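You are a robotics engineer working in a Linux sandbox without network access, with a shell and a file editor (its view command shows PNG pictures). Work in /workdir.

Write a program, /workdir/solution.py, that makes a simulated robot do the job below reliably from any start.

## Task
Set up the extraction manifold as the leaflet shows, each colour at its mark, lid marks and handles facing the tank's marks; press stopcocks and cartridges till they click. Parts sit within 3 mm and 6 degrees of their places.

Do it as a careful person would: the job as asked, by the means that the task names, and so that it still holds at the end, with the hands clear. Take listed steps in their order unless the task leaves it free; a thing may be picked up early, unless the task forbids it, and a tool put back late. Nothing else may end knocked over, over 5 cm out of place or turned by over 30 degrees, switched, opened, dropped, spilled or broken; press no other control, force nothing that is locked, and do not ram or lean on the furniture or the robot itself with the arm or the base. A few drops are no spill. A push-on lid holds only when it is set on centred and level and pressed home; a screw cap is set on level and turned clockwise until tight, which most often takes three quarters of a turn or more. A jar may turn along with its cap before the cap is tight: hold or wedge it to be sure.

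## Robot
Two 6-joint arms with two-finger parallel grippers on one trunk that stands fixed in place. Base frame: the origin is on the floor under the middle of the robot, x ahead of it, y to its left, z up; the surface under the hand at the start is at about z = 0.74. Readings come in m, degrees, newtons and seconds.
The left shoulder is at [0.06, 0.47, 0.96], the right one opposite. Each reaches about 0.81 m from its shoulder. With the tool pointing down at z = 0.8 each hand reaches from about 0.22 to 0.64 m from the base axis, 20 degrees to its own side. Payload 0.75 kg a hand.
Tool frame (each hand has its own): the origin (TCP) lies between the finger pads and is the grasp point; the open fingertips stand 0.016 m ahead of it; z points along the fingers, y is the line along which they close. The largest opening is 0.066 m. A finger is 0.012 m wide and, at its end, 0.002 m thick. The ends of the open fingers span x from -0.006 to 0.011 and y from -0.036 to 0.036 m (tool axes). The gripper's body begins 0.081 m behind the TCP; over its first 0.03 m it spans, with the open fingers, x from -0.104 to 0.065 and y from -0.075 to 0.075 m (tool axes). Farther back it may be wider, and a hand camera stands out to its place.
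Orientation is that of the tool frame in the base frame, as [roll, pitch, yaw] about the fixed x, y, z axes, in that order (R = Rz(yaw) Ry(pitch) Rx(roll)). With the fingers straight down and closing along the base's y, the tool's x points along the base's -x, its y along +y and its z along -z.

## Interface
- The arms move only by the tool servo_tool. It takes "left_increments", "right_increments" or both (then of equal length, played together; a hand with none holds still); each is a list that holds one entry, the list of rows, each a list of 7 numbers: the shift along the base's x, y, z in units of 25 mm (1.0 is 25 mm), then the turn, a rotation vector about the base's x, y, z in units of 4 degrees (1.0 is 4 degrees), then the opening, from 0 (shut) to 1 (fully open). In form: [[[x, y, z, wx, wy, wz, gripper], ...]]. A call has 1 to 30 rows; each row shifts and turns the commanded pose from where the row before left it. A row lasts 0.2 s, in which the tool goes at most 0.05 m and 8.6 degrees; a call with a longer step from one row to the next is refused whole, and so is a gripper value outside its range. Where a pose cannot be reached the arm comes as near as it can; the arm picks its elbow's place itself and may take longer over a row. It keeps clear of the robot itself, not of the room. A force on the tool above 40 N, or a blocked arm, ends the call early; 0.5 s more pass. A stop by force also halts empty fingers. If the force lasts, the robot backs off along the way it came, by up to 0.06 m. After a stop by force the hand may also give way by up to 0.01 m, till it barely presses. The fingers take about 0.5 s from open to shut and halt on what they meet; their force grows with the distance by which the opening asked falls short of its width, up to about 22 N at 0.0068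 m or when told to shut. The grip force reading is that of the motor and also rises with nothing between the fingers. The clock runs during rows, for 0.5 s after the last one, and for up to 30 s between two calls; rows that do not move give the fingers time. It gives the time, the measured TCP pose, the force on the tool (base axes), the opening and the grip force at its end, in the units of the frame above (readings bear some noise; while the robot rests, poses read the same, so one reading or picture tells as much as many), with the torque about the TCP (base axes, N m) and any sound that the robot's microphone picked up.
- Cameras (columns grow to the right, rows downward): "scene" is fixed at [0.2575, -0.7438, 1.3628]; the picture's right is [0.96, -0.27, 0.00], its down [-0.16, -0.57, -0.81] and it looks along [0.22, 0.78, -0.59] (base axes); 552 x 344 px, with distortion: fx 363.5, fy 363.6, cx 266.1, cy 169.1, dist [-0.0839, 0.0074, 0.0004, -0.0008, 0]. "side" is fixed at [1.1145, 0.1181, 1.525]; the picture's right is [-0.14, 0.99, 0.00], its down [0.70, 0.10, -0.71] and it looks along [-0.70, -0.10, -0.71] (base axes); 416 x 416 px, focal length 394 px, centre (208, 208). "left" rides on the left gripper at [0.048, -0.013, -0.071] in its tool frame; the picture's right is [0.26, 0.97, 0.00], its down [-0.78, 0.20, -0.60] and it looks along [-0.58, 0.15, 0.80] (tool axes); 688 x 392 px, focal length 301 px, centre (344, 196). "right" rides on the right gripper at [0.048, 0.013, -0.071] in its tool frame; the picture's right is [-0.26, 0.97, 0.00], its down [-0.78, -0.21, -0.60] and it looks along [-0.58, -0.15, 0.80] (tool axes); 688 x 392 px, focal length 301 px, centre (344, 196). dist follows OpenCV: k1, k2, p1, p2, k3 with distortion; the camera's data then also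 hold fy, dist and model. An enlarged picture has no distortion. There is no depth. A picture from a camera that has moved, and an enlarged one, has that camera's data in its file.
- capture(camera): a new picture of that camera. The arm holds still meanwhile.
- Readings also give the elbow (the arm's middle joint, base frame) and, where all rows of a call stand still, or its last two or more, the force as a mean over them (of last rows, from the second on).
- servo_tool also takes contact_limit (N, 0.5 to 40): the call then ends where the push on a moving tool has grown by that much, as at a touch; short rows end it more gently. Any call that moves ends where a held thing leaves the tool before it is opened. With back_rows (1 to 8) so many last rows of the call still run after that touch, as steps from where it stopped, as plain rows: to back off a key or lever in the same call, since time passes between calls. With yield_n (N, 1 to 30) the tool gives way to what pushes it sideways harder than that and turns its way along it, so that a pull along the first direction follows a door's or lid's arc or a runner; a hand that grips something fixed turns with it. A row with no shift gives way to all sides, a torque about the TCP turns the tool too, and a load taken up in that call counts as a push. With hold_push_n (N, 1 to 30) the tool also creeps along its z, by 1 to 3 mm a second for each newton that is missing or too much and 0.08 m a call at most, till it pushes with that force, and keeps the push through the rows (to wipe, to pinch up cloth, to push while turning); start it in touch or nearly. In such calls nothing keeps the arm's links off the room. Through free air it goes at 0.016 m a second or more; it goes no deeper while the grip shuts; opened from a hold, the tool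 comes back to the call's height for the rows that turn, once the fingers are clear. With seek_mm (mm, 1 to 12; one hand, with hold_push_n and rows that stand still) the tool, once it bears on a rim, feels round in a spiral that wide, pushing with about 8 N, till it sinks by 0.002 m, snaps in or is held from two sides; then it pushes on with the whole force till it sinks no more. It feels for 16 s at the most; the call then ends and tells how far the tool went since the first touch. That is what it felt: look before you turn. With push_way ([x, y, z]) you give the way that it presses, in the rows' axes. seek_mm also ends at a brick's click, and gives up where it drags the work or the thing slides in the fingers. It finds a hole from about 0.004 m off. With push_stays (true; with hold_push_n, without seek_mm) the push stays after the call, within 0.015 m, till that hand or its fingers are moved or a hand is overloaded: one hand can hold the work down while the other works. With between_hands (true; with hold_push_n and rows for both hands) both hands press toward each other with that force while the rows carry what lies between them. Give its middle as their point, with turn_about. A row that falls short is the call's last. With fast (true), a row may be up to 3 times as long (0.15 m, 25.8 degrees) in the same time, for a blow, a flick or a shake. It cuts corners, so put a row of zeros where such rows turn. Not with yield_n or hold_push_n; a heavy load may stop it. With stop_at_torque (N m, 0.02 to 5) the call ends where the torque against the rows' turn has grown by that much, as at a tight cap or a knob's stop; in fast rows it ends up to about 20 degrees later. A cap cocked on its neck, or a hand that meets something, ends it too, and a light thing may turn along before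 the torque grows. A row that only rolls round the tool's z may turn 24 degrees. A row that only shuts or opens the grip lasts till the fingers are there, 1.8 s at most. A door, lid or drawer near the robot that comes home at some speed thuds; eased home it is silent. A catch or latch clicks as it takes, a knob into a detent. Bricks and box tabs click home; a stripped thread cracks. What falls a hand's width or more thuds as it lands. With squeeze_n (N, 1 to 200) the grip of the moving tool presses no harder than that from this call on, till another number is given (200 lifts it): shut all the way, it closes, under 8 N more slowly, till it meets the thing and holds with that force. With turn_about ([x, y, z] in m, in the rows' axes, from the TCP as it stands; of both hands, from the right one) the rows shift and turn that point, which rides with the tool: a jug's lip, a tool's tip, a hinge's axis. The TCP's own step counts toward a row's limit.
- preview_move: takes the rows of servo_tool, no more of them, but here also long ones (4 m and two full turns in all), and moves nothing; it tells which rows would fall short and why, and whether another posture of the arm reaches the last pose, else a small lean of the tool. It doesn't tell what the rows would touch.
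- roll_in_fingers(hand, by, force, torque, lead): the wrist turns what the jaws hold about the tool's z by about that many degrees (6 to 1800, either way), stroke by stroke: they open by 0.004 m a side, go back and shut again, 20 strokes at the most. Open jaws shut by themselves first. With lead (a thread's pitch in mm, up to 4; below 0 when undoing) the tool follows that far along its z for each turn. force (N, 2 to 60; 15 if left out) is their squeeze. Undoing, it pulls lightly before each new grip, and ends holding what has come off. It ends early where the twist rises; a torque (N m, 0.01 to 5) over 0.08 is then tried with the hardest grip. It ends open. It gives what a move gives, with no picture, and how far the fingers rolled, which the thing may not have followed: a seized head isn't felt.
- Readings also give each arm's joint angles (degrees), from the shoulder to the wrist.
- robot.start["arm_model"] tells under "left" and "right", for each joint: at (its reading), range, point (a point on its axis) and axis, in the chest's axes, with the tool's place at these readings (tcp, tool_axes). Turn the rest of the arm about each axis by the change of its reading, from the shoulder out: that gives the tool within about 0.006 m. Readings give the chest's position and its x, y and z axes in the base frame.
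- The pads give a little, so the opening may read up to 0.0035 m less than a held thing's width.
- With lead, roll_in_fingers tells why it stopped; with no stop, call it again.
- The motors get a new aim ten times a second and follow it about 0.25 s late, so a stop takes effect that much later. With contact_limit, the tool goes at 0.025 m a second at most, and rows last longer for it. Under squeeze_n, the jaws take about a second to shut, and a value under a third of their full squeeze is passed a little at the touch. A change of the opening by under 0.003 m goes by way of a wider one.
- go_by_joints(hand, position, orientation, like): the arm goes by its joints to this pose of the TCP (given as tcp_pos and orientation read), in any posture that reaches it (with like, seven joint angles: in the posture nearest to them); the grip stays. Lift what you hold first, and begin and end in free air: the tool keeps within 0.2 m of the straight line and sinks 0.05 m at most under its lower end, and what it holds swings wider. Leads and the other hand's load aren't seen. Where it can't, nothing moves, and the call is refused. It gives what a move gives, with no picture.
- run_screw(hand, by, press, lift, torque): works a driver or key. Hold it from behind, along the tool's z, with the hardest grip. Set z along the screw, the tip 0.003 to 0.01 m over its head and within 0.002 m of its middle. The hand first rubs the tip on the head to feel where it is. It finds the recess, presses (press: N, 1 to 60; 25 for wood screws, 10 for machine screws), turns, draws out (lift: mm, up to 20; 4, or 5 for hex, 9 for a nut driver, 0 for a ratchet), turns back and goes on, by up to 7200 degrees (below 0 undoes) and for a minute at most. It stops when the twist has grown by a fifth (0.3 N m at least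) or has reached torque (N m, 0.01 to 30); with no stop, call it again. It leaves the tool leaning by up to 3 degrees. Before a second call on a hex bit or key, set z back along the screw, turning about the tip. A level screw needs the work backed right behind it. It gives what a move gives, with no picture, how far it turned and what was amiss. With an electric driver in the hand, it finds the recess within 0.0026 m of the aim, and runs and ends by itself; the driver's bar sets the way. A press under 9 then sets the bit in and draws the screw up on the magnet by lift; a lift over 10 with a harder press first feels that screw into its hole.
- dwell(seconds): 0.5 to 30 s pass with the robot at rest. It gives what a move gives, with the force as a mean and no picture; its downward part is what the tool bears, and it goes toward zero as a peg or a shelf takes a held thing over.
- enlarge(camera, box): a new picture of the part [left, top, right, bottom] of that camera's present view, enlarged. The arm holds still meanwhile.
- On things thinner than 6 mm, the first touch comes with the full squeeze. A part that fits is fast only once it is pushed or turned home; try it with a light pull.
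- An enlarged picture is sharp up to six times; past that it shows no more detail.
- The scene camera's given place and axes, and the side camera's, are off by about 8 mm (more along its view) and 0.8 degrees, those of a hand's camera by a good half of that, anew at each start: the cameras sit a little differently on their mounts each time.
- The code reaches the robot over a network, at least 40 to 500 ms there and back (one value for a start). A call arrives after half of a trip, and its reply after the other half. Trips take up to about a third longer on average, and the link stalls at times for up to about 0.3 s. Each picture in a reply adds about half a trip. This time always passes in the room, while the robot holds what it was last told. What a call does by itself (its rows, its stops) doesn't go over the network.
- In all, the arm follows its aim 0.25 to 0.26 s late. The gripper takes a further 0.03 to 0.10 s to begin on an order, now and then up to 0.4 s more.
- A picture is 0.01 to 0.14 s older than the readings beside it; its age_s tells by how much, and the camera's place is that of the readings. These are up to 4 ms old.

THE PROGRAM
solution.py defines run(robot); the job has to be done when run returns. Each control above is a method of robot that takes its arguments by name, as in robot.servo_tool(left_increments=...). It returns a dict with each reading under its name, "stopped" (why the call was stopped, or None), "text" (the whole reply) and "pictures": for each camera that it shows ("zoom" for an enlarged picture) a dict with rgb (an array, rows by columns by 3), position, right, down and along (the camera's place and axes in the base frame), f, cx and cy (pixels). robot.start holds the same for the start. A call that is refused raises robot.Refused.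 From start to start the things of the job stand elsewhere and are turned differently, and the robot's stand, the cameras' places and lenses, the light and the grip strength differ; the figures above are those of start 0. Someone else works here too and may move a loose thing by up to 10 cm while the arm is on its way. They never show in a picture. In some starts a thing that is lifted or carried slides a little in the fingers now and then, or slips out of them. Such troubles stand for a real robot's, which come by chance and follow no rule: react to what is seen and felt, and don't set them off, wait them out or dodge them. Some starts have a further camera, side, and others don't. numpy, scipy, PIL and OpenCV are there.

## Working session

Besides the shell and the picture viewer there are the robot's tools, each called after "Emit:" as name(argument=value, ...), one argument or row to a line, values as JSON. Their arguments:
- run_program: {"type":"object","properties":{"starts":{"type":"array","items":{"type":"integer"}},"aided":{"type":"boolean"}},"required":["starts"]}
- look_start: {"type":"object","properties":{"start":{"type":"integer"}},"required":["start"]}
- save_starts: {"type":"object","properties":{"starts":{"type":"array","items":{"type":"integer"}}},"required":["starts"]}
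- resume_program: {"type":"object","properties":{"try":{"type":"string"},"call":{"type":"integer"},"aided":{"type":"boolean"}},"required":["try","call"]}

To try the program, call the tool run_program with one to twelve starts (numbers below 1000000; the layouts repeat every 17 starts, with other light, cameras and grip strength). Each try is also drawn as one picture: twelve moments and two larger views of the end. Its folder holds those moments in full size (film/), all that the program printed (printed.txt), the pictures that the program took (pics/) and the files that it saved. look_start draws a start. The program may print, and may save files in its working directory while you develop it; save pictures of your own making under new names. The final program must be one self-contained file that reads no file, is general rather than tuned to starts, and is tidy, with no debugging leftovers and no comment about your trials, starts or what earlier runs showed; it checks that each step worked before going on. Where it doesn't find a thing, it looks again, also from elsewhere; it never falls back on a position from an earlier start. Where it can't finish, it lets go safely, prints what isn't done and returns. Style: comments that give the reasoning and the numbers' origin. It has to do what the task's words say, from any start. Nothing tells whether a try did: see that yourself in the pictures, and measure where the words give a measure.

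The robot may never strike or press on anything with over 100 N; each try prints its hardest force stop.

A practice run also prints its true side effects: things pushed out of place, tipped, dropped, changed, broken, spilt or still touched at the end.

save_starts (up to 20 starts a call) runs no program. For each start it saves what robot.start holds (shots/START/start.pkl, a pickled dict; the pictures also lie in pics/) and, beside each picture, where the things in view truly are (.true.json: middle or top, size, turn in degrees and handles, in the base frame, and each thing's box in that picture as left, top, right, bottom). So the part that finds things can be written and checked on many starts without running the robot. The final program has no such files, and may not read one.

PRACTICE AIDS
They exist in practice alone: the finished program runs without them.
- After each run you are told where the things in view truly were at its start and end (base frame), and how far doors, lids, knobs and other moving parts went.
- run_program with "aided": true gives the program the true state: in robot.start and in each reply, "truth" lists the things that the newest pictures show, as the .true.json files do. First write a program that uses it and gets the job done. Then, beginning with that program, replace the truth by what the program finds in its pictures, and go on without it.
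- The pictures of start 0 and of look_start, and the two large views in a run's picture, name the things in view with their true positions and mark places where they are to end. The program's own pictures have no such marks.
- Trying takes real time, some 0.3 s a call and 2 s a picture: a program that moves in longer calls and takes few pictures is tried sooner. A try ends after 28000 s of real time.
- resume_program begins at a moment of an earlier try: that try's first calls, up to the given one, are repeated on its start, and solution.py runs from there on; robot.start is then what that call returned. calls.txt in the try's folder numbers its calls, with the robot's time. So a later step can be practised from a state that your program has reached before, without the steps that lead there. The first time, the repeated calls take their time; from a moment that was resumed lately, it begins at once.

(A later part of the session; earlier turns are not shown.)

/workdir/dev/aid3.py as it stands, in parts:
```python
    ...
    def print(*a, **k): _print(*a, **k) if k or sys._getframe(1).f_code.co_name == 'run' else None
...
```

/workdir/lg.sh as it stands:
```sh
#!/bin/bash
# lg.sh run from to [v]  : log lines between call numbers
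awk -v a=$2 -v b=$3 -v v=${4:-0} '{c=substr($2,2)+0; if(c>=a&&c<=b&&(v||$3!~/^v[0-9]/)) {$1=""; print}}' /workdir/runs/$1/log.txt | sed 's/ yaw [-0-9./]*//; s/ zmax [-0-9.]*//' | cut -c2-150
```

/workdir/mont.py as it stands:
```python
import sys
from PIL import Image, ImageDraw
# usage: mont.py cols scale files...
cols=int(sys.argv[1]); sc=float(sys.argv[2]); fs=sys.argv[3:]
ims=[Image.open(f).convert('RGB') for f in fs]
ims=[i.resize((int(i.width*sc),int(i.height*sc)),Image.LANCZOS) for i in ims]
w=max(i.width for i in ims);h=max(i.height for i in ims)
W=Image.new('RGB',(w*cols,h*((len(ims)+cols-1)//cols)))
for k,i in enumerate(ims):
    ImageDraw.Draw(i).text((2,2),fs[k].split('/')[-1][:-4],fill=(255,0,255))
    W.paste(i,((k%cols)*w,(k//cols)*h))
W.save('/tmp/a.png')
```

Emit:
run_program(
  starts=[0,4,5,6,7,8,9,11,13,16],
  aided=true,
)

```text
start 0: the program ran to its end; ended at 1918 s after 782 calls; force stops 0; side effects: none; picture: runs/017_start0/film.png
truly, at the start (base frame, m): glass manifold tank middle [0.476, 0.067, 0.795], turned 8.0 degrees; white tube rack middle [0.509, 0.307, 0.793], turned -89.0 degrees; manifold lid middle [0.607, 0.3, 0.768], turned -90.0 degrees; red collection tube middle [0.45, 0.274, 0.789], turned -90.0 degrees; yellow collection tube middle [0.45, 0.378, 0.789], turned -90.0 degrees; green collection tube middle [0.45, 0.222, 0.789], turned -90.0 degrees; blue collection tube middle [0.45, 0.326, 0.789], turned -90.0 degrees; red stopcock middle [0.699, -0.186, 0.75], turned 176.0 degrees; red extraction cartridge middle [0.529, -0.051, 0.749], turned -178.0 degrees; yellow stopcock middle [0.381, -0.149, 0.75], turned -25.0 degrees; yellow extraction cartridge middle [0.485, -0.075, 0.749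], turned -47.0 degrees; green stopcock middle [0.692, -0.292, 0.75], turned 136.0 degrees; green extraction cartridge middle [0.684, -0.257, 0.749], turned -88.0 degrees; blue stopcock middle [0.43, -0.364, 0.75], turned 57.0 degrees; blue extraction cartridge middle [0.62, -0.134, 0.749], turned -179.0 degrees; manifold tube board middle [0.525, 0.3, 0.756], turned -90.0 degrees
truly, at the end (base frame, m): glass manifold tank middle [0.476, 0.067, 0.795], turned 8.0 degrees; white tube rack middle [0.458, 0.063, 0.801], turned -172.0 degrees; manifold lid middle [0.607, 0.3, 0.768], turned -90.0 degrees; red collection tube middle [0.399, 0.055, 0.801], turned -131.0 degrees; yellow collection tube middle [0.439, 0.059, 0.801], turned -140.0 degrees; green collection tube middle [0.479, 0.065, 0.801], turned -145.0 degrees; blue collection tube middle [0.517, 0.071, 0.801], turned -124.0 degrees; red stopcock middle [0.699, -0.186, 0.75], turned 176.0 degrees; red extraction cartridge middle [0.529, -0.051, 0.749], turned -178.0 degrees; yellow stopcock middle [0.381, -0.149, 0.75], turned -25.0 degrees; yellow extraction cartridge middle [0.485, -0.075, 0.749], turned -47.0 degrees; green stopcock middle [0.692, -0.292, 0.75], turned 136.0 degrees; green extraction cartridge middle [0.684, -0.257, 0.749], turned -88.0 degrees; blue stopcock middle [0.43, -0.364, 0.75], turned 57.0 degrees; blue extraction cartridge middle [0.62, -0.134, 0.749], turned -179.0 degrees; manifold tube board middle [0.525, 0.3, 0.756], turned -90.0 degrees
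seated 4 clicks 0 782 328 2690 171 316

start 4: the program ran to its end; ended at 1756 s after 869 calls; force stops 0; side effects: none; picture: runs/017_start4/film.png
truly, at the start (base frame, m): glass manifold tank middle [0.439, 0.084, 0.795], turned 6.0 degrees; white tube rack middle [0.337, 0.35, 0.791], turned 92.0 degrees; manifold lid middle [0.557, 0.35, 0.768], turned -90.0 degrees; red collection tube middle [0.4, 0.324, 0.789], turned -90.0 degrees; yellow collection tube middle [0.4, 0.428, 0.789], turned -90.0 degrees; green collection tube middle [0.4, 0.272, 0.789], turned -90.0 degrees; blue collection tube middle [0.4, 0.376, 0.789], turned -90.0 degrees; red stopcock middle [0.499, -0.038, 0.75], turned -33.0 degrees; red extraction cartridge middle [0.537, -0.389, 0.749], turned -104.0 degrees; yellow stopcock middle [0.637, -0.114, 0.75], turned 15.0 degrees; yellow extraction cartridge middle [0.426, -0.099, 0.749], turned 29.0 degrees; green stopcock middle [0.391, -0.389, 0.75], turned 119.0 degrees; green extraction cartridge middle [0.465, -0.387, 0.753], turned -179.0 degrees; blue stopcock middle [0.566, -0.206, 0.75], turned -84.0 degrees; blue extraction cartridge middle [0.37, -0.202, 0.752], turned 135.0 degrees; manifold tube board middle [0.475, 0.35, 0.756], turned -90.0 degrees
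truly, at the end (base frame, m): glass manifold tank middle [0.439, 0.084, 0.795], turned 6.0 degrees; white tube rack middle [0.425, 0.085, 0.801], turned 6.0 degrees; manifold lid middle [0.557, 0.35, 0.768], turned -90.0 degrees; red collection tube middle [0.364, 0.078, 0.801], turned -140.0 degrees; yellow collection tube middle [0.405, 0.083, 0.801], turned -158.0 degrees; green collection tube middle [0.445, 0.086, 0.801], turned -136.0 degrees; blue collection tube middle [0.486, 0.091, 0.801], turned -154.0 degrees; red stopcock middle [0.499, -0.038, 0.75], turned -33.0 degrees; red extraction cartridge middle [0.537, -0.389, 0.749], turned -104.0 degrees; yellow stopcock middle [0.637, -0.114, 0.75], turned 15.0 degrees; yellow extraction cartridge middle [0.426, -0.099, 0.749], turned 29.0 degrees; green stopcock middle [0.391, -0.389, 0.75], turned 119.0 degrees; green extraction cartridge middle [0.465, -0.387, 0.753], turned -179.0 degrees; blue stopcock middle [0.566, -0.206, 0.75], turned -84.0 degrees; blue extraction cartridge middle [0.37, -0.202, 0.752], turned 135.0 degrees; manifold tube board middle [0.475, 0.35, 0.756], turned -90.0 degrees
seated 4 clicks 0 869 392 2505 166 317

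start 5: the program ran to its end; ended at 1930 s after 1131 calls; force stops 0; side effects: none; picture: runs/017_start5/film.png
truly, at the start (base frame, m): glass manifold tank middle [0.586, 0.041, 0.795], turned -97.0 degrees; white tube rack middle [0.525, 0.35, 0.793], turned -90.0 degrees; manifold lid middle [0.607, 0.35, 0.768], turned -90.0 degrees; red collection tube middle [0.45, 0.324, 0.789], turned -90.0 degrees; yellow collection tube middle [0.45, 0.428, 0.789], turned -90.0 degrees; green collection tube middle [0.45, 0.272, 0.789], turned -90.0 degrees; blue collection tube middle [0.45, 0.376, 0.789], turned -90.0 degrees; red stopcock middle [0.623, -0.385, 0.75], turned -129.0 degrees; red extraction cartridge middle [0.644, -0.291, 0.749], turned 96.0 degrees; yellow stopcock middle [0.62, -0.223, 0.751], turned -59.0 degrees; yellow extraction cartridge middle [0.628, -0.144, 0.749], turned 43.0 degrees; green stopcock middle [0.408, -0.043, 0.75], turned -161.0 degrees; green extraction cartridge middle [0.631, -0.329, 0.752], turned -118.0 degrees; blue stopcock middle [0.363, -0.328, 0.75], turned -39.0 degrees; blue extraction cartridge middle [0.455, -0.104, 0.749], turned -64.0 degrees; manifold cartridge board middle [0.521, -0.258, 0.759], turned -90.0 degrees
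truly, at the end (base frame, m): glass manifold tank middle [0.586, 0.041, 0.795], turned -97.0 degrees; white tube rack middle [0.59, 0.055, 0.801], turned -97.0 degrees; manifold lid middle [0.588, 0.057, 0.848], turned -97.0 degrees; red collection tube middle [0.598, 0.115, 0.801], turned -52.0 degrees; yellow collection tube middle [0.592, 0.075, 0.801], turned -138.0 degrees; green collection tube middle [0.588, 0.036, 0.801], turned -159.0 degrees; blue collection tube middle [0.582, -0.004, 0.801], turned 117.0 degrees; red stopcock middle [0.592, 0.117, 0.877], turned -99.0 degrees; red extraction cartridge middle [0.644, -0.291, 0.749], turned 96.0 degrees; yellow stopcock middle [0.586, 0.078, 0.877], turned -99.0 degrees; yellow extraction cartridge middle [0.628, -0.144, 0.749], turned 42.0 degrees; green stopcock middle [0.581, 0.038, 0.877], turned -97.0 degrees; green extraction cartridge middle [0.631, -0.329, 0.752], turned -118.0 degrees; blue stopcock middle [0.576, -0.002, 0.877], turned -95.0 degrees; blue extraction cartridge middle [0.455, -0.104, 0.749], turned -64.0 degrees; manifold cartridge board middle [0.52, -0.258, 0.759], turned -90.0 degrees
seated 10 clicks 4 1131 362 3508 149 316

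start 6: the program ran to its end; ended at 1734 s after 787 calls; force stops 0; side effects: none; picture: runs/017_start6/film.png
truly, at the start (base frame, m): glass manifold tank middle [0.436, 0.009, 0.795], turned -13.0 degrees; white tube rack middle [0.425, 0.3, 0.793], turned -90.0 degrees; manifold lid middle [0.507, 0.3, 0.768], turned -90.0 degrees; red collection tube middle [0.35, 0.274, 0.789], turned -90.0 degrees; yellow collection tube middle [0.35, 0.378, 0.789], turned -90.0 degrees; green collection tube middle [0.35, 0.222, 0.789], turned -90.0 degrees; blue collection tube middle [0.35, 0.326, 0.789], turned -90.0 degrees; red stopcock middle [0.303, -0.198, 0.75], turned 0.0 degrees; red extraction cartridge middle [0.529, -0.335, 0.749], turned -13.0 degrees; yellow stopcock middle [0.296, -0.401, 0.75], turned -113.0 degrees; yellow extraction cartridge middle [0.357, -0.154, 0.749], turned 21.0 degrees; green stopcock middle [0.53, -0.094, 0.75], turned -158.0 degrees; green extraction cartridge middle [0.596, -0.145, 0.749], turned -4.0 degrees; blue stopcock middle [0.546, -0.203, 0.75], turned 110.0 degrees; blue extraction cartridge middle [0.484, -0.458, 0.749], turned -20.0 degrees; manifold tube board middle [0.425, 0.3, 0.756], turned -90.0 degrees
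truly, at the end (base frame, m): glass manifold tank middle [0.436, 0.009, 0.795], turned -13.0 degrees; white tube rack middle [0.421, 0.011, 0.801], turned 167.0 degrees; manifold lid middle [0.507, 0.3, 0.768], turned -90.0 degrees; red collection tube middle [0.362, 0.023, 0.801], turned -166.0 degrees; yellow collection tube middle [0.402, 0.015, 0.801], turned -161.0 degrees; green collection tube middle [0.441, 0.006, 0.801], turned -149.0 degrees; blue collection tube middle [0.48, -0.002, 0.801], turned -138.0 degrees; red stopcock middle [0.303, -0.198, 0.75], turned 0.0 degrees; red extraction cartridge middle [0.529, -0.335, 0.749], turned -13.0 degrees; yellow stopcock middle [0.296, -0.401, 0.75], turned -113.0 degrees; yellow extraction cartridge middle [0.357, -0.154, 0.749], turned 21.0 degrees; green stopcock middle [0.53, -0.094, 0.75], turned -158.0 degrees; green extraction cartridge middle [0.596, -0.145, 0.749], turned -4.0 degrees; blue stopcock middle [0.546, -0.203, 0.75], turned 110.0 degrees; blue extraction cartridge middle [0.484, -0.458, 0.749], turned -20.0 degrees; manifold cartridge board middle [0.425, -0.31, 0.759], turned -90.0 degrees
seated 4 clicks 0 787 303 2560 130 317

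start 7: the program ran to its end; ended at 1761 s after 1138 calls; force stops 0; side effects: none; picture: runs/017_start7/film.png
truly, at the start (base frame, m): glass manifold tank middle [0.411, -0.06, 0.795], turned -88.0 degrees; white tube rack middle [0.445, 0.311, 0.793], turned -91.0 degrees; manifold lid middle [0.557, 0.25, 0.768], turned -90.0 degrees; red collection tube middle [0.4, 0.224, 0.789], turned -90.0 degrees; yellow collection tube middle [0.4, 0.328, 0.789], turned -90.0 degrees; green collection tube middle [0.4, 0.172, 0.789], turned -90.0 degrees; blue collection tube middle [0.4, 0.276, 0.789], turned -90.0 degrees; red stopcock middle [0.342, -0.322, 0.75], turned 109.0 degrees; red extraction cartridge middle [0.641, -0.366, 0.749], turned -155.0 degrees; yellow stopcock middle [0.47, -0.22, 0.75], turned -105.0 degrees; yellow extraction cartridge middle [0.308, -0.238, 0.749], turned 126.0 degrees; green stopcock middle [0.534, -0.257, 0.75], turned -8.0 degrees; green extraction cartridge middle [0.342, -0.45, 0.749], turned -61.0 degrees; blue stopcock middle [0.517, -0.033, 0.75], turned 47.0 degrees; blue extraction cartridge middle [0.37, -0.293, 0.749], turned -6.0 degrees; manifold cartridge board middle [0.492, -0.4, 0.759], turned -87.0 degrees
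truly, at the end (base frame, m): glass manifold tank middle [0.411, -0.06, 0.795], turned -88.0 degrees; white tube rack middle [0.408, -0.045, 0.801], turned -88.0 degrees; manifold lid middle [0.409, -0.045, 0.848], turned -88.0 degrees; red collection tube middle [0.405, 0.016, 0.801], turned -77.0 degrees; yellow collection tube middle [0.407, -0.024, 0.801], turned -106.0 degrees; green collection tube middle [0.409, -0.064, 0.801], turned -160.0 degrees; blue collection tube middle [0.411, -0.104, 0.801], turned 117.0 degrees; red stopcock middle [0.403, 0.015, 0.877], turned -94.0 degrees; red extraction cartridge middle [0.406, 0.015, 0.921], turned -52.0 degrees; yellow stopcock middle [0.404, -0.025, 0.877], turned -89.0 degrees; yellow extraction cartridge middle [0.408, -0.025, 0.921], turned 99.0 degrees; green stopcock middle [0.406, -0.065, 0.877], turned -83.0 degrees; green extraction cartridge middle [0.41, -0.065, 0.921], turned 85.0 degrees; blue stopcock middle [0.408, -0.105, 0.877], turned -88.0 degrees; blue extraction cartridge middle [0.372, -0.293, 0.749], turned -6.0 degrees; manifold tube board middle [0.475, 0.25, 0.756], turned -90.0 degrees
seated 13 clicks 7 1138 347 3250 154 316

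start 8: the program ran to its end; ended at 1689 s after 1106 calls; force stops 1, the hardest at 40 N; side effects: none; picture: runs/017_start8/film.png
truly, at the start (base frame, m): glass manifold tank middle [0.429, -0.098, 0.795], turned -21.0 degrees; white tube rack middle [0.475, 0.25, 0.793], turned -90.0 degrees; manifold lid middle [0.557, 0.25, 0.768], turned -90.0 degrees; red collection tube middle [0.4, 0.224, 0.789], turned -90.0 degrees; yellow collection tube middle [0.4, 0.328, 0.789], turned -90.0 degrees; green collection tube middle [0.4, 0.172, 0.789], turned -90.0 degrees; blue collection tube middle [0.4, 0.276, 0.789], turned -90.0 degrees; red stopcock middle [0.458, -0.493, 0.75], turned 104.0 degrees; red extraction cartridge middle [0.492, -0.408, 0.757], turned 16.0 degrees; yellow stopcock middle [0.405, -0.386, 0.757], turned 144.0 degrees; yellow extraction cartridge middle [0.59, -0.28, 0.749], turned -155.0 degrees; green stopcock middle [0.491, -0.512, 0.75], turned -25.0 degrees; green extraction cartridge middle [0.621, -0.32, 0.749], turned 105.0 degrees; blue stopcock middle [0.377, -0.439, 0.75], turned 146.0 degrees; blue extraction cartridge middle [0.327, -0.238, 0.749], turned 6.0 degrees; manifold tube board middle [0.475, 0.25, 0.756], turned -90.0 degrees
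truly, at the end (base frame, m): glass manifold tank middle [0.431, -0.095, 0.795], turned -20.0 degrees; white tube rack middle [0.415, -0.087, 0.801], turned -20.0 degrees; manifold lid middle [0.415, -0.088, 0.848], turned -20.0 degrees; red collection tube middle [0.358, -0.068, 0.801], turned -141.0 degrees; yellow collection tube middle [0.396, -0.08, 0.801], turned -78.0 degrees; blue collection tube middle [0.471, -0.106, 0.801], turned -86.0 degrees; red stopcock middle [0.357, -0.072, 0.877], turned -21.0 degrees; red extraction cartridge middle [0.359, -0.069, 0.921], turned 46.0 degrees; yellow stopcock middle [0.395, -0.085, 0.877], turned -19.0 degrees; yellow extraction cartridge middle [0.59, -0.28, 0.749], turned -155.0 degrees; green stopcock middle [0.433, -0.099, 0.877], turned -20.0 degrees; green extraction cartridge middle [0.621, -0.32, 0.749], turned 105.0 degrees; blue stopcock middle [0.47, -0.112, 0.877], turned -20.0 degrees; blue extraction cartridge middle [0.327, -0.238, 0.749], turned 5.0 degrees; manifold tube board middle [0.477, 0.25, 0.756], turned -90.0 degrees; manifold cartridge board middle [0.475, -0.36, 0.759], turned -90.0 degrees
seated 11 clicks 5 1106 442 2986 266 316

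start 9: the program ran to its end; ended at 1875 s after 1111 calls; force stops 0; side effects: none; picture: runs/017_start9/film.png
truly, at the start (base frame, m): glass manifold tank middle [0.528, 0.039, 0.795], turned -84.0 degrees; white tube rack middle [0.381, 0.076, 0.785], turned 69.0 degrees; manifold lid middle [0.557, 0.35, 0.768], turned -90.0 degrees; red collection tube middle [0.4, 0.324, 0.789], turned -90.0 degrees; yellow collection tube middle [0.4, 0.428, 0.789], turned -90.0 degrees; green collection tube middle [0.4, 0.272, 0.789], turned -90.0 degrees; blue collection tube middle [0.4, 0.376, 0.789], turned -90.0 degrees; red stopcock middle [0.523, -0.138, 0.749], turned -70.0 degrees; red extraction cartridge middle [0.307, -0.146, 0.749], turned 101.0 degrees; yellow stopcock middle [0.482, -0.188, 0.757], turned -29.0 degrees; yellow extraction cartridge middle [0.409, -0.423, 0.749], turned -122.0 degrees; green stopcock middle [0.58, -0.21, 0.75], turned 180.0 degrees; green extraction cartridge middle [0.34, -0.278, 0.749], turned -133.0 degrees; blue stopcock middle [0.361, -0.326, 0.75], turned 139.0 degrees; blue extraction cartridge middle [0.358, -0.128, 0.749], turned 41.0 degrees; manifold tube board middle [0.475, 0.35, 0.756], turned -90.0 degrees
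truly, at the end (base frame, m): glass manifold tank middle [0.528, 0.039, 0.795], turned -84.0 degrees; white tube rack middle [0.526, 0.057, 0.801], turned 96.0 degrees; manifold lid middle [0.526, 0.055, 0.848], turned -84.0 degrees; red collection tube middle [0.52, 0.118, 0.801], turned -59.0 degrees; yellow collection tube middle [0.523, 0.077, 0.801], turned -95.0 degrees; green collection tube middle [0.527, 0.037, 0.801], turned -52.0 degrees; blue collection tube middle [0.532, -0.004, 0.801], turned -22.0 degrees; red stopcock middle [0.515, 0.115, 0.877], turned -84.0 degrees; red extraction cartridge middle [0.519, 0.115, 0.921], turned 162.0 degrees; yellow stopcock middle [0.52, 0.075, 0.877], turned -80.0 degrees; yellow extraction cartridge middle [0.524, 0.075, 0.921], turned -75.0 degrees; green stopcock middle [0.537, 0.048, 0.87], turned -115.0 degrees; green extraction cartridge middle [0.62, -0.282, 0.749], turned -170.0 degrees; blue stopcock middle [0.529, -0.005, 0.877], turned -83.0 degrees; blue extraction cartridge middle [0.358, -0.128, 0.749], turned 41.0 degrees; manifold cartridge board middle [0.475, -0.26, 0.759], turned -90.0 degrees
seated 12 clicks 5 1111 303 3709 210 318

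start 11: the program ran to its end; ended at 2416 s after 1241 calls; force stops 0; side effects: none; picture: runs/017_start11/film.png
truly, at the start (base frame, m): glass manifold tank middle [0.612, 0.096, 0.795], turned -84.0 degrees; white tube rack middle [0.525, 0.4, 0.793], turned -90.0 degrees; manifold lid middle [0.607, 0.4, 0.768], turned -90.0 degrees; red collection tube middle [0.45, 0.374, 0.789], turned -90.0 degrees; yellow collection tube middle [0.45, 0.478, 0.789], turned -90.0 degrees; green collection tube middle [0.45, 0.322, 0.789], turned -90.0 degrees; blue collection tube middle [0.45, 0.426, 0.789], turned -90.0 degrees; red stopcock middle [0.651, -0.206, 0.75], turned 115.0 degrees; red extraction cartridge middle [0.53, -0.272, 0.757], turned 150.0 degrees; yellow stopcock middle [0.433, -0.362, 0.75], turned 52.0 degrees; yellow extraction cartridge middle [0.396, -0.094, 0.749], turned -144.0 degrees; green stopcock middle [0.474, 0.144, 0.75], turned 11.0 degrees; green extraction cartridge middle [0.581, -0.348, 0.749], turned -66.0 degrees; blue stopcock middle [0.703, -0.26, 0.75], turned 91.0 degrees; blue extraction cartridge middle [0.644, -0.089, 0.749], turned -120.0 degrees; manifold cartridge board middle [0.525, -0.21, 0.759], turned -90.0 degrees
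truly, at the end (base frame, m): glass manifold tank middle [0.611, 0.097, 0.795], turned -84.0 degrees; white tube rack middle [0.61, 0.111, 0.801], turned -84.0 degrees; manifold lid middle [0.609, 0.112, 0.848], turned -84.0 degrees; red collection tube middle [0.604, 0.171, 0.801], turned -80.0 degrees; yellow collection tube middle [0.608, 0.131, 0.801], turned -126.0 degrees; green collection tube middle [0.612, 0.092, 0.801], turned -84.0 degrees; blue collection tube middle [0.616, 0.051, 0.801], turned 176.0 degrees; red stopcock middle [0.599, 0.172, 0.877], turned -97.0 degrees; red extraction cartridge middle [0.602, 0.172, 0.921], turned 172.0 degrees; yellow stopcock middle [0.603, 0.132, 0.877], turned -87.0 degrees; yellow extraction cartridge middle [0.607, 0.132, 0.921], turned 18.0 degrees; green stopcock middle [0.616, 0.118, 0.867], turned -127.0 degrees; green extraction cartridge middle [0.474, 0.227, 0.749], turned 113.0 degrees; blue stopcock middle [0.611, 0.052, 0.877], turned -85.0 degrees; blue extraction cartridge middle [0.644, -0.089, 0.749], turned -120.0 degrees; manifold tube board middle [0.525, 0.4, 0.756], turned -90.0 degrees
seated 12 clicks 5 1241 394 4823 510 316

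start 13: the program ran to its end; ended at 1891 s after 946 calls; force stops 0; side effects: none; picture: runs/017_start13/film.png
truly, at the start (base frame, m): glass manifold tank middle [0.43, 0.049, 0.795], turned 167.0 degrees; white tube rack middle [0.49, 0.398, 0.793], turned -90.0 degrees; manifold lid middle [0.557, 0.35, 0.768], turned -90.0 degrees; red collection tube middle [0.4, 0.324, 0.789], turned -90.0 degrees; yellow collection tube middle [0.4, 0.428, 0.789], turned -90.0 degrees; green collection tube middle [0.4, 0.272, 0.789], turned -90.0 degrees; blue collection tube middle [0.4, 0.376, 0.789], turned -90.0 degrees; red stopcock middle [0.402, -0.267, 0.757], turned 113.0 degrees; red extraction cartridge middle [0.361, -0.236, 0.751], turned -92.0 degrees; yellow stopcock middle [0.493, -0.412, 0.75], turned -172.0 degrees; yellow extraction cartridge middle [0.51, -0.384, 0.749], turned 84.0 degrees; green stopcock middle [0.469, -0.257, 0.757], turned -32.0 degrees; green extraction cartridge middle [0.501, -0.107, 0.749], turned 25.0 degrees; blue stopcock middle [0.638, -0.136, 0.75], turned 71.0 degrees; blue extraction cartridge middle [0.597, -0.324, 0.749], turned 94.0 degrees; manifold tube board middle [0.475, 0.35, 0.756], turned -90.0 degrees
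truly, at the end (base frame, m): glass manifold tank middle [0.43, 0.048, 0.795], turned 167.0 degrees; white tube rack middle [0.447, 0.046, 0.801], turned 167.0 degrees; manifold lid middle [0.557, 0.35, 0.768], turned -90.0 degrees; red collection tube middle [0.505, 0.033, 0.801], turned -113.0 degrees; yellow collection tube middle [0.467, 0.041, 0.801], turned -179.0 degrees; green collection tube middle [0.428, 0.051, 0.801], turned -169.0 degrees; blue collection tube middle [0.389, 0.06, 0.801], turned -142.0 degrees; red stopcock middle [0.402, -0.267, 0.757], turned 113.0 degrees; red extraction cartridge middle [0.361, -0.236, 0.751], turned -92.0 degrees; yellow stopcock middle [0.493, -0.412, 0.75], turned -172.0 degrees; yellow extraction cartridge middle [0.51, -0.384, 0.749], turned 84.0 degrees; green stopcock middle [0.469, -0.257, 0.757], turned -32.0 degrees; green extraction cartridge middle [0.501, -0.107, 0.749], turned 25.0 degrees; blue stopcock middle [0.638, -0.136, 0.75], turned 71.0 degrees; blue extraction cartridge middle [0.597, -0.324, 0.749], turned 94.0 degrees; manifold tube board middle [0.475, 0.35, 0.756], turned -90.0 degrees
seated 4 clicks 0 946 398 2916 160 316

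start 16: the program ran to its end; ended at 860 s after 438 calls; force stops 0; side effects: none; picture: runs/017_start16/film.png
truly, at the start (base frame, m): glass manifold tank middle [0.343, -0.01, 0.795], turned -101.0 degrees; white tube rack middle [0.425, 0.3, 0.793], turned -90.0 degrees; manifold lid middle [0.507, 0.3, 0.768], turned -90.0 degrees; red collection tube middle [0.35, 0.274, 0.789], turned -90.0 degrees; yellow collection tube middle [0.35, 0.378, 0.789], turned -90.0 degrees; green collection tube middle [0.35, 0.222, 0.789], turned -90.0 degrees; blue collection tube middle [0.35, 0.326, 0.789], turned -90.0 degrees; red stopcock middle [0.47, -0.425, 0.75], turned -180.0 degrees; red extraction cartridge middle [0.513, 0.06, 0.749], turned -104.0 degrees; yellow stopcock middle [0.539, -0.38, 0.75], turned -78.0 degrees; yellow extraction cartridge middle [0.517, -0.077, 0.749], turned -123.0 degrees; green stopcock middle [0.502, -0.18, 0.75], turned -94.0 degrees; green extraction cartridge middle [0.31, -0.368, 0.749], turned -151.0 degrees; blue stopcock middle [0.481, -0.471, 0.75], turned 125.0 degrees; blue extraction cartridge middle [0.341, -0.453, 0.749], turned 8.0 degrees; manifold cartridge board middle [0.425, -0.31, 0.759], turned -90.0 degrees
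truly, at the end (base frame, m): glass manifold tank middle [0.343, -0.009, 0.795], turned -101.0 degrees; white tube rack middle [0.347, 0.006, 0.801], turned -102.0 degrees; manifold lid middle [0.507, 0.3, 0.768], turned -90.0 degrees; red collection tube middle [0.359, 0.066, 0.801], turned -75.0 degrees; yellow collection tube middle [0.351, 0.026, 0.801], turned -96.0 degrees; green collection tube middle [0.342, -0.013, 0.801], turned -72.0 degrees; blue collection tube middle [0.335, -0.054, 0.801], turned -107.0 degrees; red stopcock middle [0.47, -0.425, 0.75], turned -180.0 degrees; red extraction cartridge middle [0.513, 0.06, 0.749], turned -104.0 degrees; yellow stopcock middle [0.539, -0.38, 0.75], turned -78.0 degrees; yellow extraction cartridge middle [0.517, -0.077, 0.749], turned -123.0 degrees; green stopcock middle [0.502, -0.18, 0.75], turned -94.0 degrees; green extraction cartridge middle [0.31, -0.368, 0.749], turned -151.0 degrees; blue stopcock middle [0.481, -0.471, 0.75], turned 125.0 degrees; blue extraction cartridge middle [0.341, -0.453, 0.749], turned 8.0 degrees; manifold cartridge board middle [0.425, -0.31, 0.759], turned -90.0 degrees
seated 4 clicks 0 438 189 1401 145 315
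```

```bash
cd /workdir; cat > tr.py <<'E'
import sys,glob,re,collections
for d in sorted(glob.glob(f'/workdir/runs/{sys.argv[1]}_start*'),key=lambda d:int(d.split('start')[1])):
    if len(sys.argv)>2 and d.split('start')[1] not in sys.argv[2:]: continue
    out=[]; cur=None
    for l in open(d+'/log.txt'):
        w=l.split()
        if len(w)<3: continue
        if w[2]=='INSTALL': c0=int(w[1][1:]); cur=''.join(x[0] for x in w[3:]) if len(w)>4 else w[3]; T=collections.Counter()
        if w[2]=='TROUBLE' and cur: T[re.sub(r'the |red |yellow |green |blue |thought to be|is ','',' '.join(w[3:]))[:34]]+=1
        if w[2]=='TEXT' and cur and ('pop' in l or 'thud' in l): T['POP' if 'pop' in l else 'THUD']+=1
        if w[2]=='RESULT': out.append(f"{cur}{'' if 'True' in l else '!'} {int(w[1][1:])-c0}"+(f"@{c0}"+str(dict(T)).replace("'",'') if T else ''))
        if 'Traceback' in l: out.append('CRASH')
    print(d.split('start')[1],'|',', '.join(out))
E
python3 tr.py 017
```

```text
0 | rack 33, rt 30, yt 33, gt! 272@181{tube not in its place: 1, tube nowhere to be seen: 5, None: 1}, bt 40, gt! 288@493{tube nowhere to be seen: 6, None: 1}
4 | rack 40, rt 44, yt 31, gt! 295@244{tube not in its place: 1, tube nowhere to be seen: 5, None: 1}, bt 43, gt! 286@582{tube nowhere to be seen: 6, None: 1}
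5 | rack 418@83{rack does not sit right: 5}, rt 35, yt 52, gt 34, bt 30, lid 174@652{lid does not go in: 1}, rs 107@826{stopcock does not go in: 1}, ys 87@933{left arm does not reach: 1, POP: 1}, gs 58@1020{stopcock not where it was : 1}, bs 53
6 | rack 43, rt 27, yt 42, gt! 286@187{tube not in its place: 1, tube nowhere to be seen: 5, None: 1}, bt 35, gt! 278@508{tube nowhere to be seen: 6, None: 1}
7 | rack 96@81{rack does not sit right: 1}, rt 30, yt 31, gt 28, bt 42, lid 177@308{lid does not sit right: 1}, rs 50, ys 70@535{left arm was stopped: stopped in r: 1}, gs 93@605{fingers missed stopcock: 1}, bs 62, rc 73@760{cartridge not where it was : 1, POP: 1}, yc 184@833{POP: 4, cartridge does not go in: 2}, gc 121@1017{POP: 5, cartridge does not go in: 1}
8 | rack 316@105{rack does not sit right: 1, tank not where it was: 1, rack does not go in: 1}, rt 29, yt 34, gt 43, bt 43, lid 119, rs 133@689{left arm was stopped: stopped in r: 1, stopcock has slipped out: 1}, ys 141@822{stopcock not where it was : 1}, gs 60@963{stopcock not where it was : 1}, bs 45, rc 38
9 | rack 40, rt 38, yt 37, gt 33, bt 30, lid 70, rs 65, ys 49, gs 161@441{fingers missed stopcock: 1, stopcock not where it was : 1}, bs 52, rc 62@654{POP: 4}, yc 98@716{POP: 4, cartridge does not click: 1}, gc! 297@814{POP: 5, cartridge does not go in: 2, cartridge does not click: 4, None: 1}
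11 | rack 40, rt 38, yt 33, gt 33, bt 29, lid! 256@260{left arm does not reach: 1, there no way to take lid to its pl: 4, lid does not go in: 1, None: 1}, lid 70, rs 50@586{POP: 1}, ys 144@636{fingers missed stopcock: 1, stopcock not where it was : 1}, gs 54, bs 50, rc 64@884{POP: 1}, yc 62, gc! 231@1010{right arm does not reach: 1, POP: 2, cartridge does not click: 5, None: 1}
13 | rack 185@106{rack does not sit right: 3, left arm was stopped: stopped in r: 1}, rt 37, yt 30, gt! 270@358{tube not in its place: 1, tube nowhere to be seen: 5, None: 1}, bt 33, gt! 284@661{tube nowhere to be seen: 6, None: 1}
16 | rack 83@84{rack does not sit right: 1}, rt 35, yt 33, gt! 120@235{tube not in its place: 1, tube not where it was : 3, there no way to take tube to its p: 2, None: 1}, bt 40, gt! 42@395{there no way to take tube to its p: 3, tube not where it was : 3, None: 1}
```

```bash
cd /workdir; for s in 5 7 13 16; do grep -B10 -m1 "does not sit right" runs/017_start$s/log.txt | tail -6 | head -5| cut -d' ' -f2- | sed 's/ err .*//' | cut -c1-130; done; echo; for s in 0 4 16; do grep -B11 -m1 "not in its place" runs/017_start$s/log.txt | grep "green tube m" | head -2| cut -d' ' -f2- | sed 's/ err .*//' | cut -c1-130; done; grep -h -B1 "RESULT rack\|rack does not sit" runs/017_start*/log.txt | grep MEASURE | cut -d' ' -f5- | cut -c1-100
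```

```text
c140 v24 l rack m0.59 n14 [0.2 0.1 -0.7 0.1 1.3 0.9]
c140 v24 l tank m0.00 n0 [0. 0. 0. 0. 0. 0.]
c140 v25 r rack m0.80 n135 [-0.3 -0.7 0.5 -0.1 -0. -0.1]
c140 v25 r tank m0.64 n206 [-0. -0.1 0. -0. 0.1 -0. ]
c140 MEASURE True off [-2.5 -5. 3.1] zmax 5.0 ang [-0.9 -0.5 -0.4] truly [-1.5 -1.2 0. ] tilt 0 yaw -1
c133 v27 l rack m0.86 n58 [0.1 0.3 -0. 0.2 -0. 0.1]
c133 v27 l tank m0.00 n7 [0. 0. 0. 0. 0. -0.]
c133 v28 r rack m0.91 n233 [0. -0.3 0.6 -0.2 -0. -0. ]
c133 v28 r tank m0.71 n191 [-0. 0.1 -0.3 0.1 0.1 -0. ]
c133 MEASURE True off [1.6 -3.6 5. ] zmax 8.4 ang [-1.7 -0.2 0.1] truly [-1.5 0.9 0. ] tilt 0 yaw 0
c137 v23 l rack m0.94 n171 [-0.3 -0. -0.2 0.1 0.2 -0. ]
c137 v23 l tank m0.54 n134 [0.1 0.1 0.9 -0.2 0.2 0.1]
c137 v24 r rack m0.80 n219 [1.2 -3.3 1.9 -0.2 -1. -1.5]
c137 v24 r tank m0.65 n29 [-0.9 -0.9 0.2 0.1 0.1 0.2]
c137 MEASURE True off [2.8 0.9 -2.9] zmax -1.8 ang [-0.7 -0.3 -0.1] truly [0.2 -0.7 0. ] tilt 0 yaw 0
c119 v25 l rack m0.86 n104 [-1.1 0.4 0.1 0.2 0.9 0.2]
c119 v25 l tank m0.13 n36 [-0.1 -0.3 2.9 -0. -0.1 1.4]
c119 v26 r rack m0.89 n234 [-0.2 -0.3 0.5 -0.1 0.3 -0. ]
c119 v26 r tank m0.69 n180 [0.1 0.5 -0.6 0.1 -0. 0. ]
c119 MEASURE True off [-0.3 -3.6 5.5] zmax 9.1 ang [-1.8 0.3 0.3] truly [-0.8 -0.3 0. ] tilt 0 yaw 0

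c213 v47 l green tube m0.35 n25 [-0.5 1.1 1.5 1.1 0.2 -0. ]
c213 v48 r green tube m0.00 n30 [0. 0. 0. 0. 0. 0.]
c273 v46 l green tube m0.17 n22 [-0.5 -0.3 0.1 1. 0.7 -0. ]
c273 v47 r green tube m0.00 n30 [0. 0. 0. 0. 0. 0.]
c275 v65 l green tube m0.25 n24 [-1.7 0.4 -0.8 0.6 1.5 0. ]
c275 v66 r green tube m0.22 n29 [1.6 1. 2.4 1.1 1.2 0. ]
off [-0.6 -2. -1.8] zmax -1.4 ang [0.6 0.1 0.1] truly [0.1 -1.7 0. ] tilt 0 yaw 180
off [1.8 0.1 -1.5] zmax -1.2 ang [-0.2 -0. 0.1] truly [-0.5 0.8 0. ] tilt 0 yaw 0
off [2.8 0.9 -2.9] zmax -1.8 ang [-0.7 -0.3 -0.1] truly [0.2 -0.7 0. ] tilt 0 yaw 0
off [0.8 0.6 -1.8] zmax -1.1 ang [-0.2 0.3 -3.6] truly [0.2 -0.7 0. ] tilt 0 yaw -1
off [0.9 -2.5 -3.2] zmax -2.6 ang [-0.8 0. 0.1] truly [0.2 -0.7 0. ] tilt 0 yaw -1
off [-0.4 0.8 -2. ] zmax -1.3 ang [-0.7 -0. -0.2] truly [2.4 -1.2 0. ] tilt 0 yaw -1
off [-0.3 -3.6 5.5] zmax 9.1 ang [-1.8 0.3 0.3] truly [-0.8 -0.3 0. ] tilt 0 yaw 0
off [2. 0.3 -2.3] zmax -1.7 ang [0.3 0.7 0.3] truly [1. 1.1 0. ] tilt 0 yaw 0
off [0.7 1. -1.9] zmax -1.8 ang [0.1 -0. -0. ] truly [0.6 1.7 0. ] tilt 0 yaw 0
off [-2.5 -5. 3.1] zmax 5.0 ang [-0.9 -0.5 -0.4] truly [-1.5 -1.2 0. ] tilt 0 yaw -1
off [1.3 -3.1 3. ] zmax 5.1 ang [-1.1 0.1 -0.2] truly [-2. 2.8 0. ] tilt 0 yaw 0
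off [-0.4 -3.3 4. ] zmax 7.0 ang [-1.5 0.4 -0.1] truly [-1.7 0.8 0. ] tilt 0 yaw 0
off [0.6 -2.5 1.9] zmax 3.8 ang [-1. -0. 0.] truly [-1.7 0.8 0. ] tilt 0 yaw 0
off [-2.7 -6.6 3.4] zmax 5.1 ang [-0.9 -0.2 -0.3] truly [-1.7 0.8 0. ] tilt 0 yaw 0
off [-0.5 -1.3 1.1] zmax 2.8 ang [-0.8 -1.3 -0.3] truly [-1.6 -0.2 0. ] tilt 0 yaw -1
off [-0.5 0.6 -1.5] zmax -1.2 ang [0.7 -0.1 -0.4] truly [0. 0.3 0. ] tilt 0 yaw -180
off [1.6 -3.6 5. ] zmax 8.4 ang [-1.7 -0.2 0.1] truly [-1.5 0.9 0. ] tilt 0 yaw 0
off [-1.2 1.5 0.9] zmax 2.1 ang [0.6 0.1 0.3] truly [1.4 -1.2 0. ] tilt 0 yaw 0
off [1.5 -0.7 -2.7] zmax -1.9 ang [0.9 -0.6 -0.3] truly [2. -1.3 0. ] tilt 0 yaw -180
off [-1.3 -1. -0.2] zmax 0.6 ang [0.8 -0. -0.2] truly [-0.2 -1.1 0. ] tilt 0 yaw 0
off [-1.4 0.6 -1.2] zmax -0.8 ang [-0.1 -0.3 -0.1] truly [-1.7 -1.1 0. ] tilt 0 yaw -180
```

```bash
cd /workdir; rm -f /tmp/a.png; python3 mont.py 3 0.95 runs/017_start7/v028.jpg runs/017_start16/v026.jpg runs/017_start5/v025.jpg runs/017_start0/v047.jpg runs/017_start0/v048.jpg runs/017_start16/v066.jpg
```

```text
(no output)
```

View /tmp/a.png

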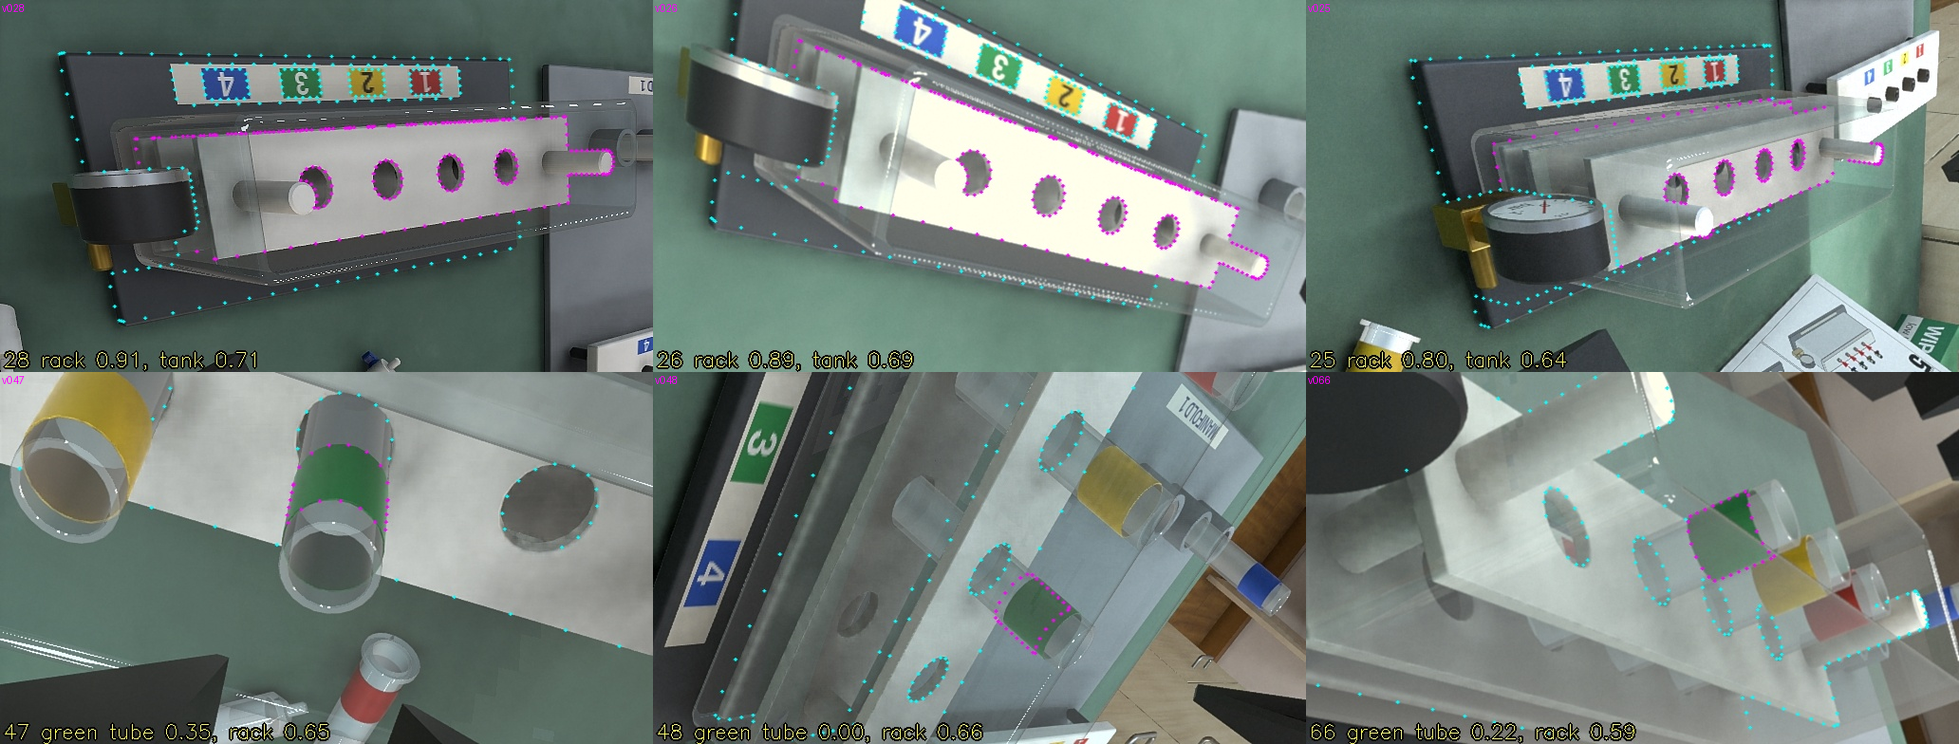

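```bash
cd /workdir; ./lg.sh 017_start5 652 760 | grep -v -E "settle|vantage" | head -42 | cut -c1-120; echo; ./lg.sh 017_start9 654 815 | grep -v -E "settle|vantage|bear" | sed 's/ ang.*truly/ truly/; s/ ang.*//; s/clicked//' | cut -c1-110
```

```text
c652 MEASURE True off [-0.1 1.5 0.5] ang [0.5 -0.2 0.1] truly [-0.5 -0.8 0. ] tilt 0
c652 RESULT blue tube True truly [-0.5 -0.8 0. ] tilt 0 cpu 3
c652 INSTALL lid
c652 PLAN lid 1.2L(-20,z37 l30)
c663 grip left 0.0 10.7 [0.6 0.2 0. ]
c665 PLAN lid -0.9L(-19,z37 l31)
c670 MEASURE True off [2.2 -5.8 44.9] ang [0.4 -0.6 -0.7] truly [4.9 4.6 45.4] tilt 1
c674 MEASURE True off [0.2 0.3 22.4] ang [1.5 1.2 -1.5] truly [-1. 2.9 23.4] tilt 3
c683 MEASURE True off [1.1 0.1 19. ] ang [1.9 0.9 -1.7] truly [-1. 2.9 19.4] tilt 3
c683 clicked False off [1.1 0.1 19. ] ang [1.9 0.9 -1.7]
c692 MEASURE True off [-1.3 -0.9 18.4] ang [1.4 2.3 -0.5] truly [0.3 1. 18.4] tilt 3
c692 clicked False off [-1.3 -0.9 18.4] ang [1.4 2.3 -0.5]
c697 MEASURE True off [-0.4 -0.5 19.7] ang [0.9 1.6 -0.4] truly [-0.9 1.9 20.4] tilt 3
c697 clicked False off [-0.4 -0.5 19.7] ang [0.9 1.6 -0.4]
c702 MEASURE True off [0.1 0.7 22.1] ang [0.9 1.2 -0.2] truly [-2. 2.8 23.4] tilt 2
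c711 MEASURE True off [-0.2 0.2 19. ] ang [1.3 1.3 -0.6] truly [-0.9 1.9 19.4] tilt 3
c711 clicked False off [-0.2 0.2 19. ] ang [1.3 1.3 -0.6]
c719 MEASURE True off [-1.8 0.3 16.7] ang [2. 3.5 -0.2] truly [-0.9 1.9 17.4] tilt 5
c719 clicked False off [-1.8 0.3 16.7] ang [2. 3.5 -0.2]
c725 MEASURE True off [1.9 -3. 22.5] ang [-0.2 0.6 -1.4] truly [0.9 4.1 23.4] tilt 1
c725 clicked False off [1.9 -3. 22.5] ang [-0.2 0.6 -1.4]
c730 MEASURE True off [1.3 0. 23.2] ang [-0.1 0.4 -0.2] truly [-2.1 3.8 24.4] tilt 1
c735 MEASURE True off [0.9 -0.8 21.4] ang [-0.2 0.1 -0.1] truly [-1. 2.9 22.4] tilt 1
c735 clicked False off [0.9 -0.8 21.4] ang [-0.2 0.1 -0.1]
c744 MEASURE True off [0.6 -0.1 20.9] ang [-0. 0.2 -0.1] truly [-1. 2.9 21.4] tilt 1
c744 clicked False off [0.6 -0.1 20.9] ang [-0. 0.2 -0.1]
c747 MEASURE True off [-0.9 -0.4 15.6] ang [0.9 0.2 -0.1] truly [-0.7 0.9 16.4] tilt 2
c747 clicked False off [-0.9 -0.4 15.6] ang [0.9 0.2 -0.1]
c751 MEASURE True off [-0.2 -1.1 22.6] ang [-0. 0.9 -0.1] truly [0.1 2. 23.4] tilt 2
c760 MEASURE True off [-0.7 -1.1 18.9] ang [0.3 0.6 0.1] truly [0.1 2. 19.4] tilt 1
c760 clicked False off [-0.7 -1.1 18.9] ang [0.3 0.6 0.1]

c654 MEASURE True off [-0.2 -0.4 0.4] truly [-0. 0.4 0.1] tilt 0
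c654 RESULT blue stopcock True truly [-0. 0.4 0.1] tilt 0 cpu 4
c654 INSTALL red cartridge
c654 PLAN red cartridge 0.9R(-0,z20 l60)
c664 grip right 0.0 14.6 [-0. -0.2 0.1]
c666 PLAN red cartridge -0.6R(1,z20 l59)
c671 MEASURE True off [-1.8 -5.3 48.3] truly [4.6 -1.2 47.1] tilt 2
c675 MEASURE True off [0.8 2. 10.7] truly [-2.2 1.5 10.1] tilt 1
c682 TEXT ['heard: pop'] None
c682  False off [1.2 1.1 4.8]
c689 TEXT ['heard: snap'] None
c689  False off [-0.3 0.2 5. ]
c693 TEXT ['heard: pop'] None
c696  False off [0.8 -0.7 3.9]
c697 TEXT ['heard: snap'] None
c701 MEASURE True off [-0.2 -0.3 3.8] truly [0.7 1.6 5.1] tilt 1
c705  False off [0.1 -0.2 3.8]
c707 ENTERED 6.0 off [-0.5 0.6 2.3]
c708  False off [-1.1 -0.2 0.1]
c709 TEXT ['heard: pop'] None
c709  False off [-2.4 -1.2 -1. ]
c710 TEXT ['heard: snap'] None
c710  False off [-2.1 -1.4 -2.3]
c711 TEXT ['heard: snap'] None
c711  True off [-1.9 -1.3 -6.3]
c712 TEXT ['heard: pop'] None
c713 TEXT ['heard: snap'] None
c713 grip right 25.6 25.6 [-0. 0.1 0. ]
c713  True off [-2.4 -1.1 -5.9]
c716 MEASURE True off [-0.1 -0. -0.4] truly [-0.4 0.4 -0.9] tilt 1
c716 RESULT red cartridge True truly [-0.4 0.4 -0.9] tilt 1 cpu 5
c716 INSTALL yellow cartridge
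c716 PLAN yellow cartridge 1.0R(-0,z20 l60)
c724 grip right 0.0 14.8 [0. 0. 0.]
c726 PLAN yellow cartridge -0.6R(0,z20 l58)
c731 MEASURE True off [-3.3 -3.8 45.2] truly [-0.3 -1.5 45.1] tilt 4
c735 MEASURE True off [-1.2 2.1 10.5] truly [-2.2 -0.3 10.1] tilt 1
c738  False off [0.1 1.1 4.1]
c741  False off [0.2 0.2 4.9]
c742 TEXT ['heard: pop'] None
c748 TEXT ['heard: snap'] None
c748  False off [0.9 0.4 4.4]
c749 TEXT ['heard: pop'] None
c752 MEASURE True off [-0.1 0.1 5.7] truly [-0.1 0.1 7.1] tilt 1
c756  False off [1.2 -1.3 3.9]
c763  False off [1.2 1. 7.7]
c766  False off [1.1 1. 7.4]
c769 MEASURE True off [-0.4 -1. 3.2] truly [-1.2 -0.8 11.1] tilt 1
c774 ENTERED 6.0 off [-0.4 0.4 2.2]
c775  False off [0. 0.3 2.2]
c776  False off [-0.8 0.4 -4.2]
c777  False off [0.1 0.1 -5.5]
c778 TEXT ['heard: snap'] None
c778  False off [-0.3 1.3 -8.7]
c779  False off [-0.1 3.9 -9.9]
c779 TROUBLE the yellow cartridge does not click
c780 grip left 65.9 65.9 [-1. 0.5 -0.3]
c781 grip right 0.0 14.6 [-0.1 0.4 -0.1]
c783 PLAN yellow cartridge -0.7R(-1,z20 l57)
c789 MEASURE True off [1.6 5.2 59.9] truly [-8.7 4. 59.1] tilt 6
c793 MEASURE True off [0.3 1.7 3.7] truly [-1.1 0.2 6.1] tilt 1
c800 ENTERED 6.0 off [-0.3 1.1 2.9]
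c801  False off [-1.7 -0.2 -2.6]
c802 TEXT ['heard: snap'] None
c802  True off [-0.7 0.1 -4. ]
c804 TEXT ['heard: pop'] None
c804 grip right 25.6 25.6 [-0.2 -1.2 -2.1]
c804  False off [-0.6 0.1 -4.2]
c806 TEXT ['heard: snap'] None
c806 grip right 0.0 14.8 [1. -0.7 0.1]
c807 TEXT ['heard: pop'] None
c807  False off [-0.8 0.6 -0.9]
c808  False off [-0.9 -0. -1.1]
c809 TEXT ['heard: snap'] None
c809  True off [-0.6 0.4 -1. ]
c811 grip right 25.6 25.6 [-0.7 -0.9 -2.9]
c811  True off [-0.3 0.7 -0.9]
c814 MEASURE True off [-0.1 0.2 -1. ] truly [-0.1 0.1 -0.9] tilt 1
c814 RESULT yellow cartridge True truly [-0.1 0.1 -0.9] tilt 1 cpu 10
c814 INSTALL green cartridge
c814 PLAN green cartridge 1.0R(-0,z20 l60)
```

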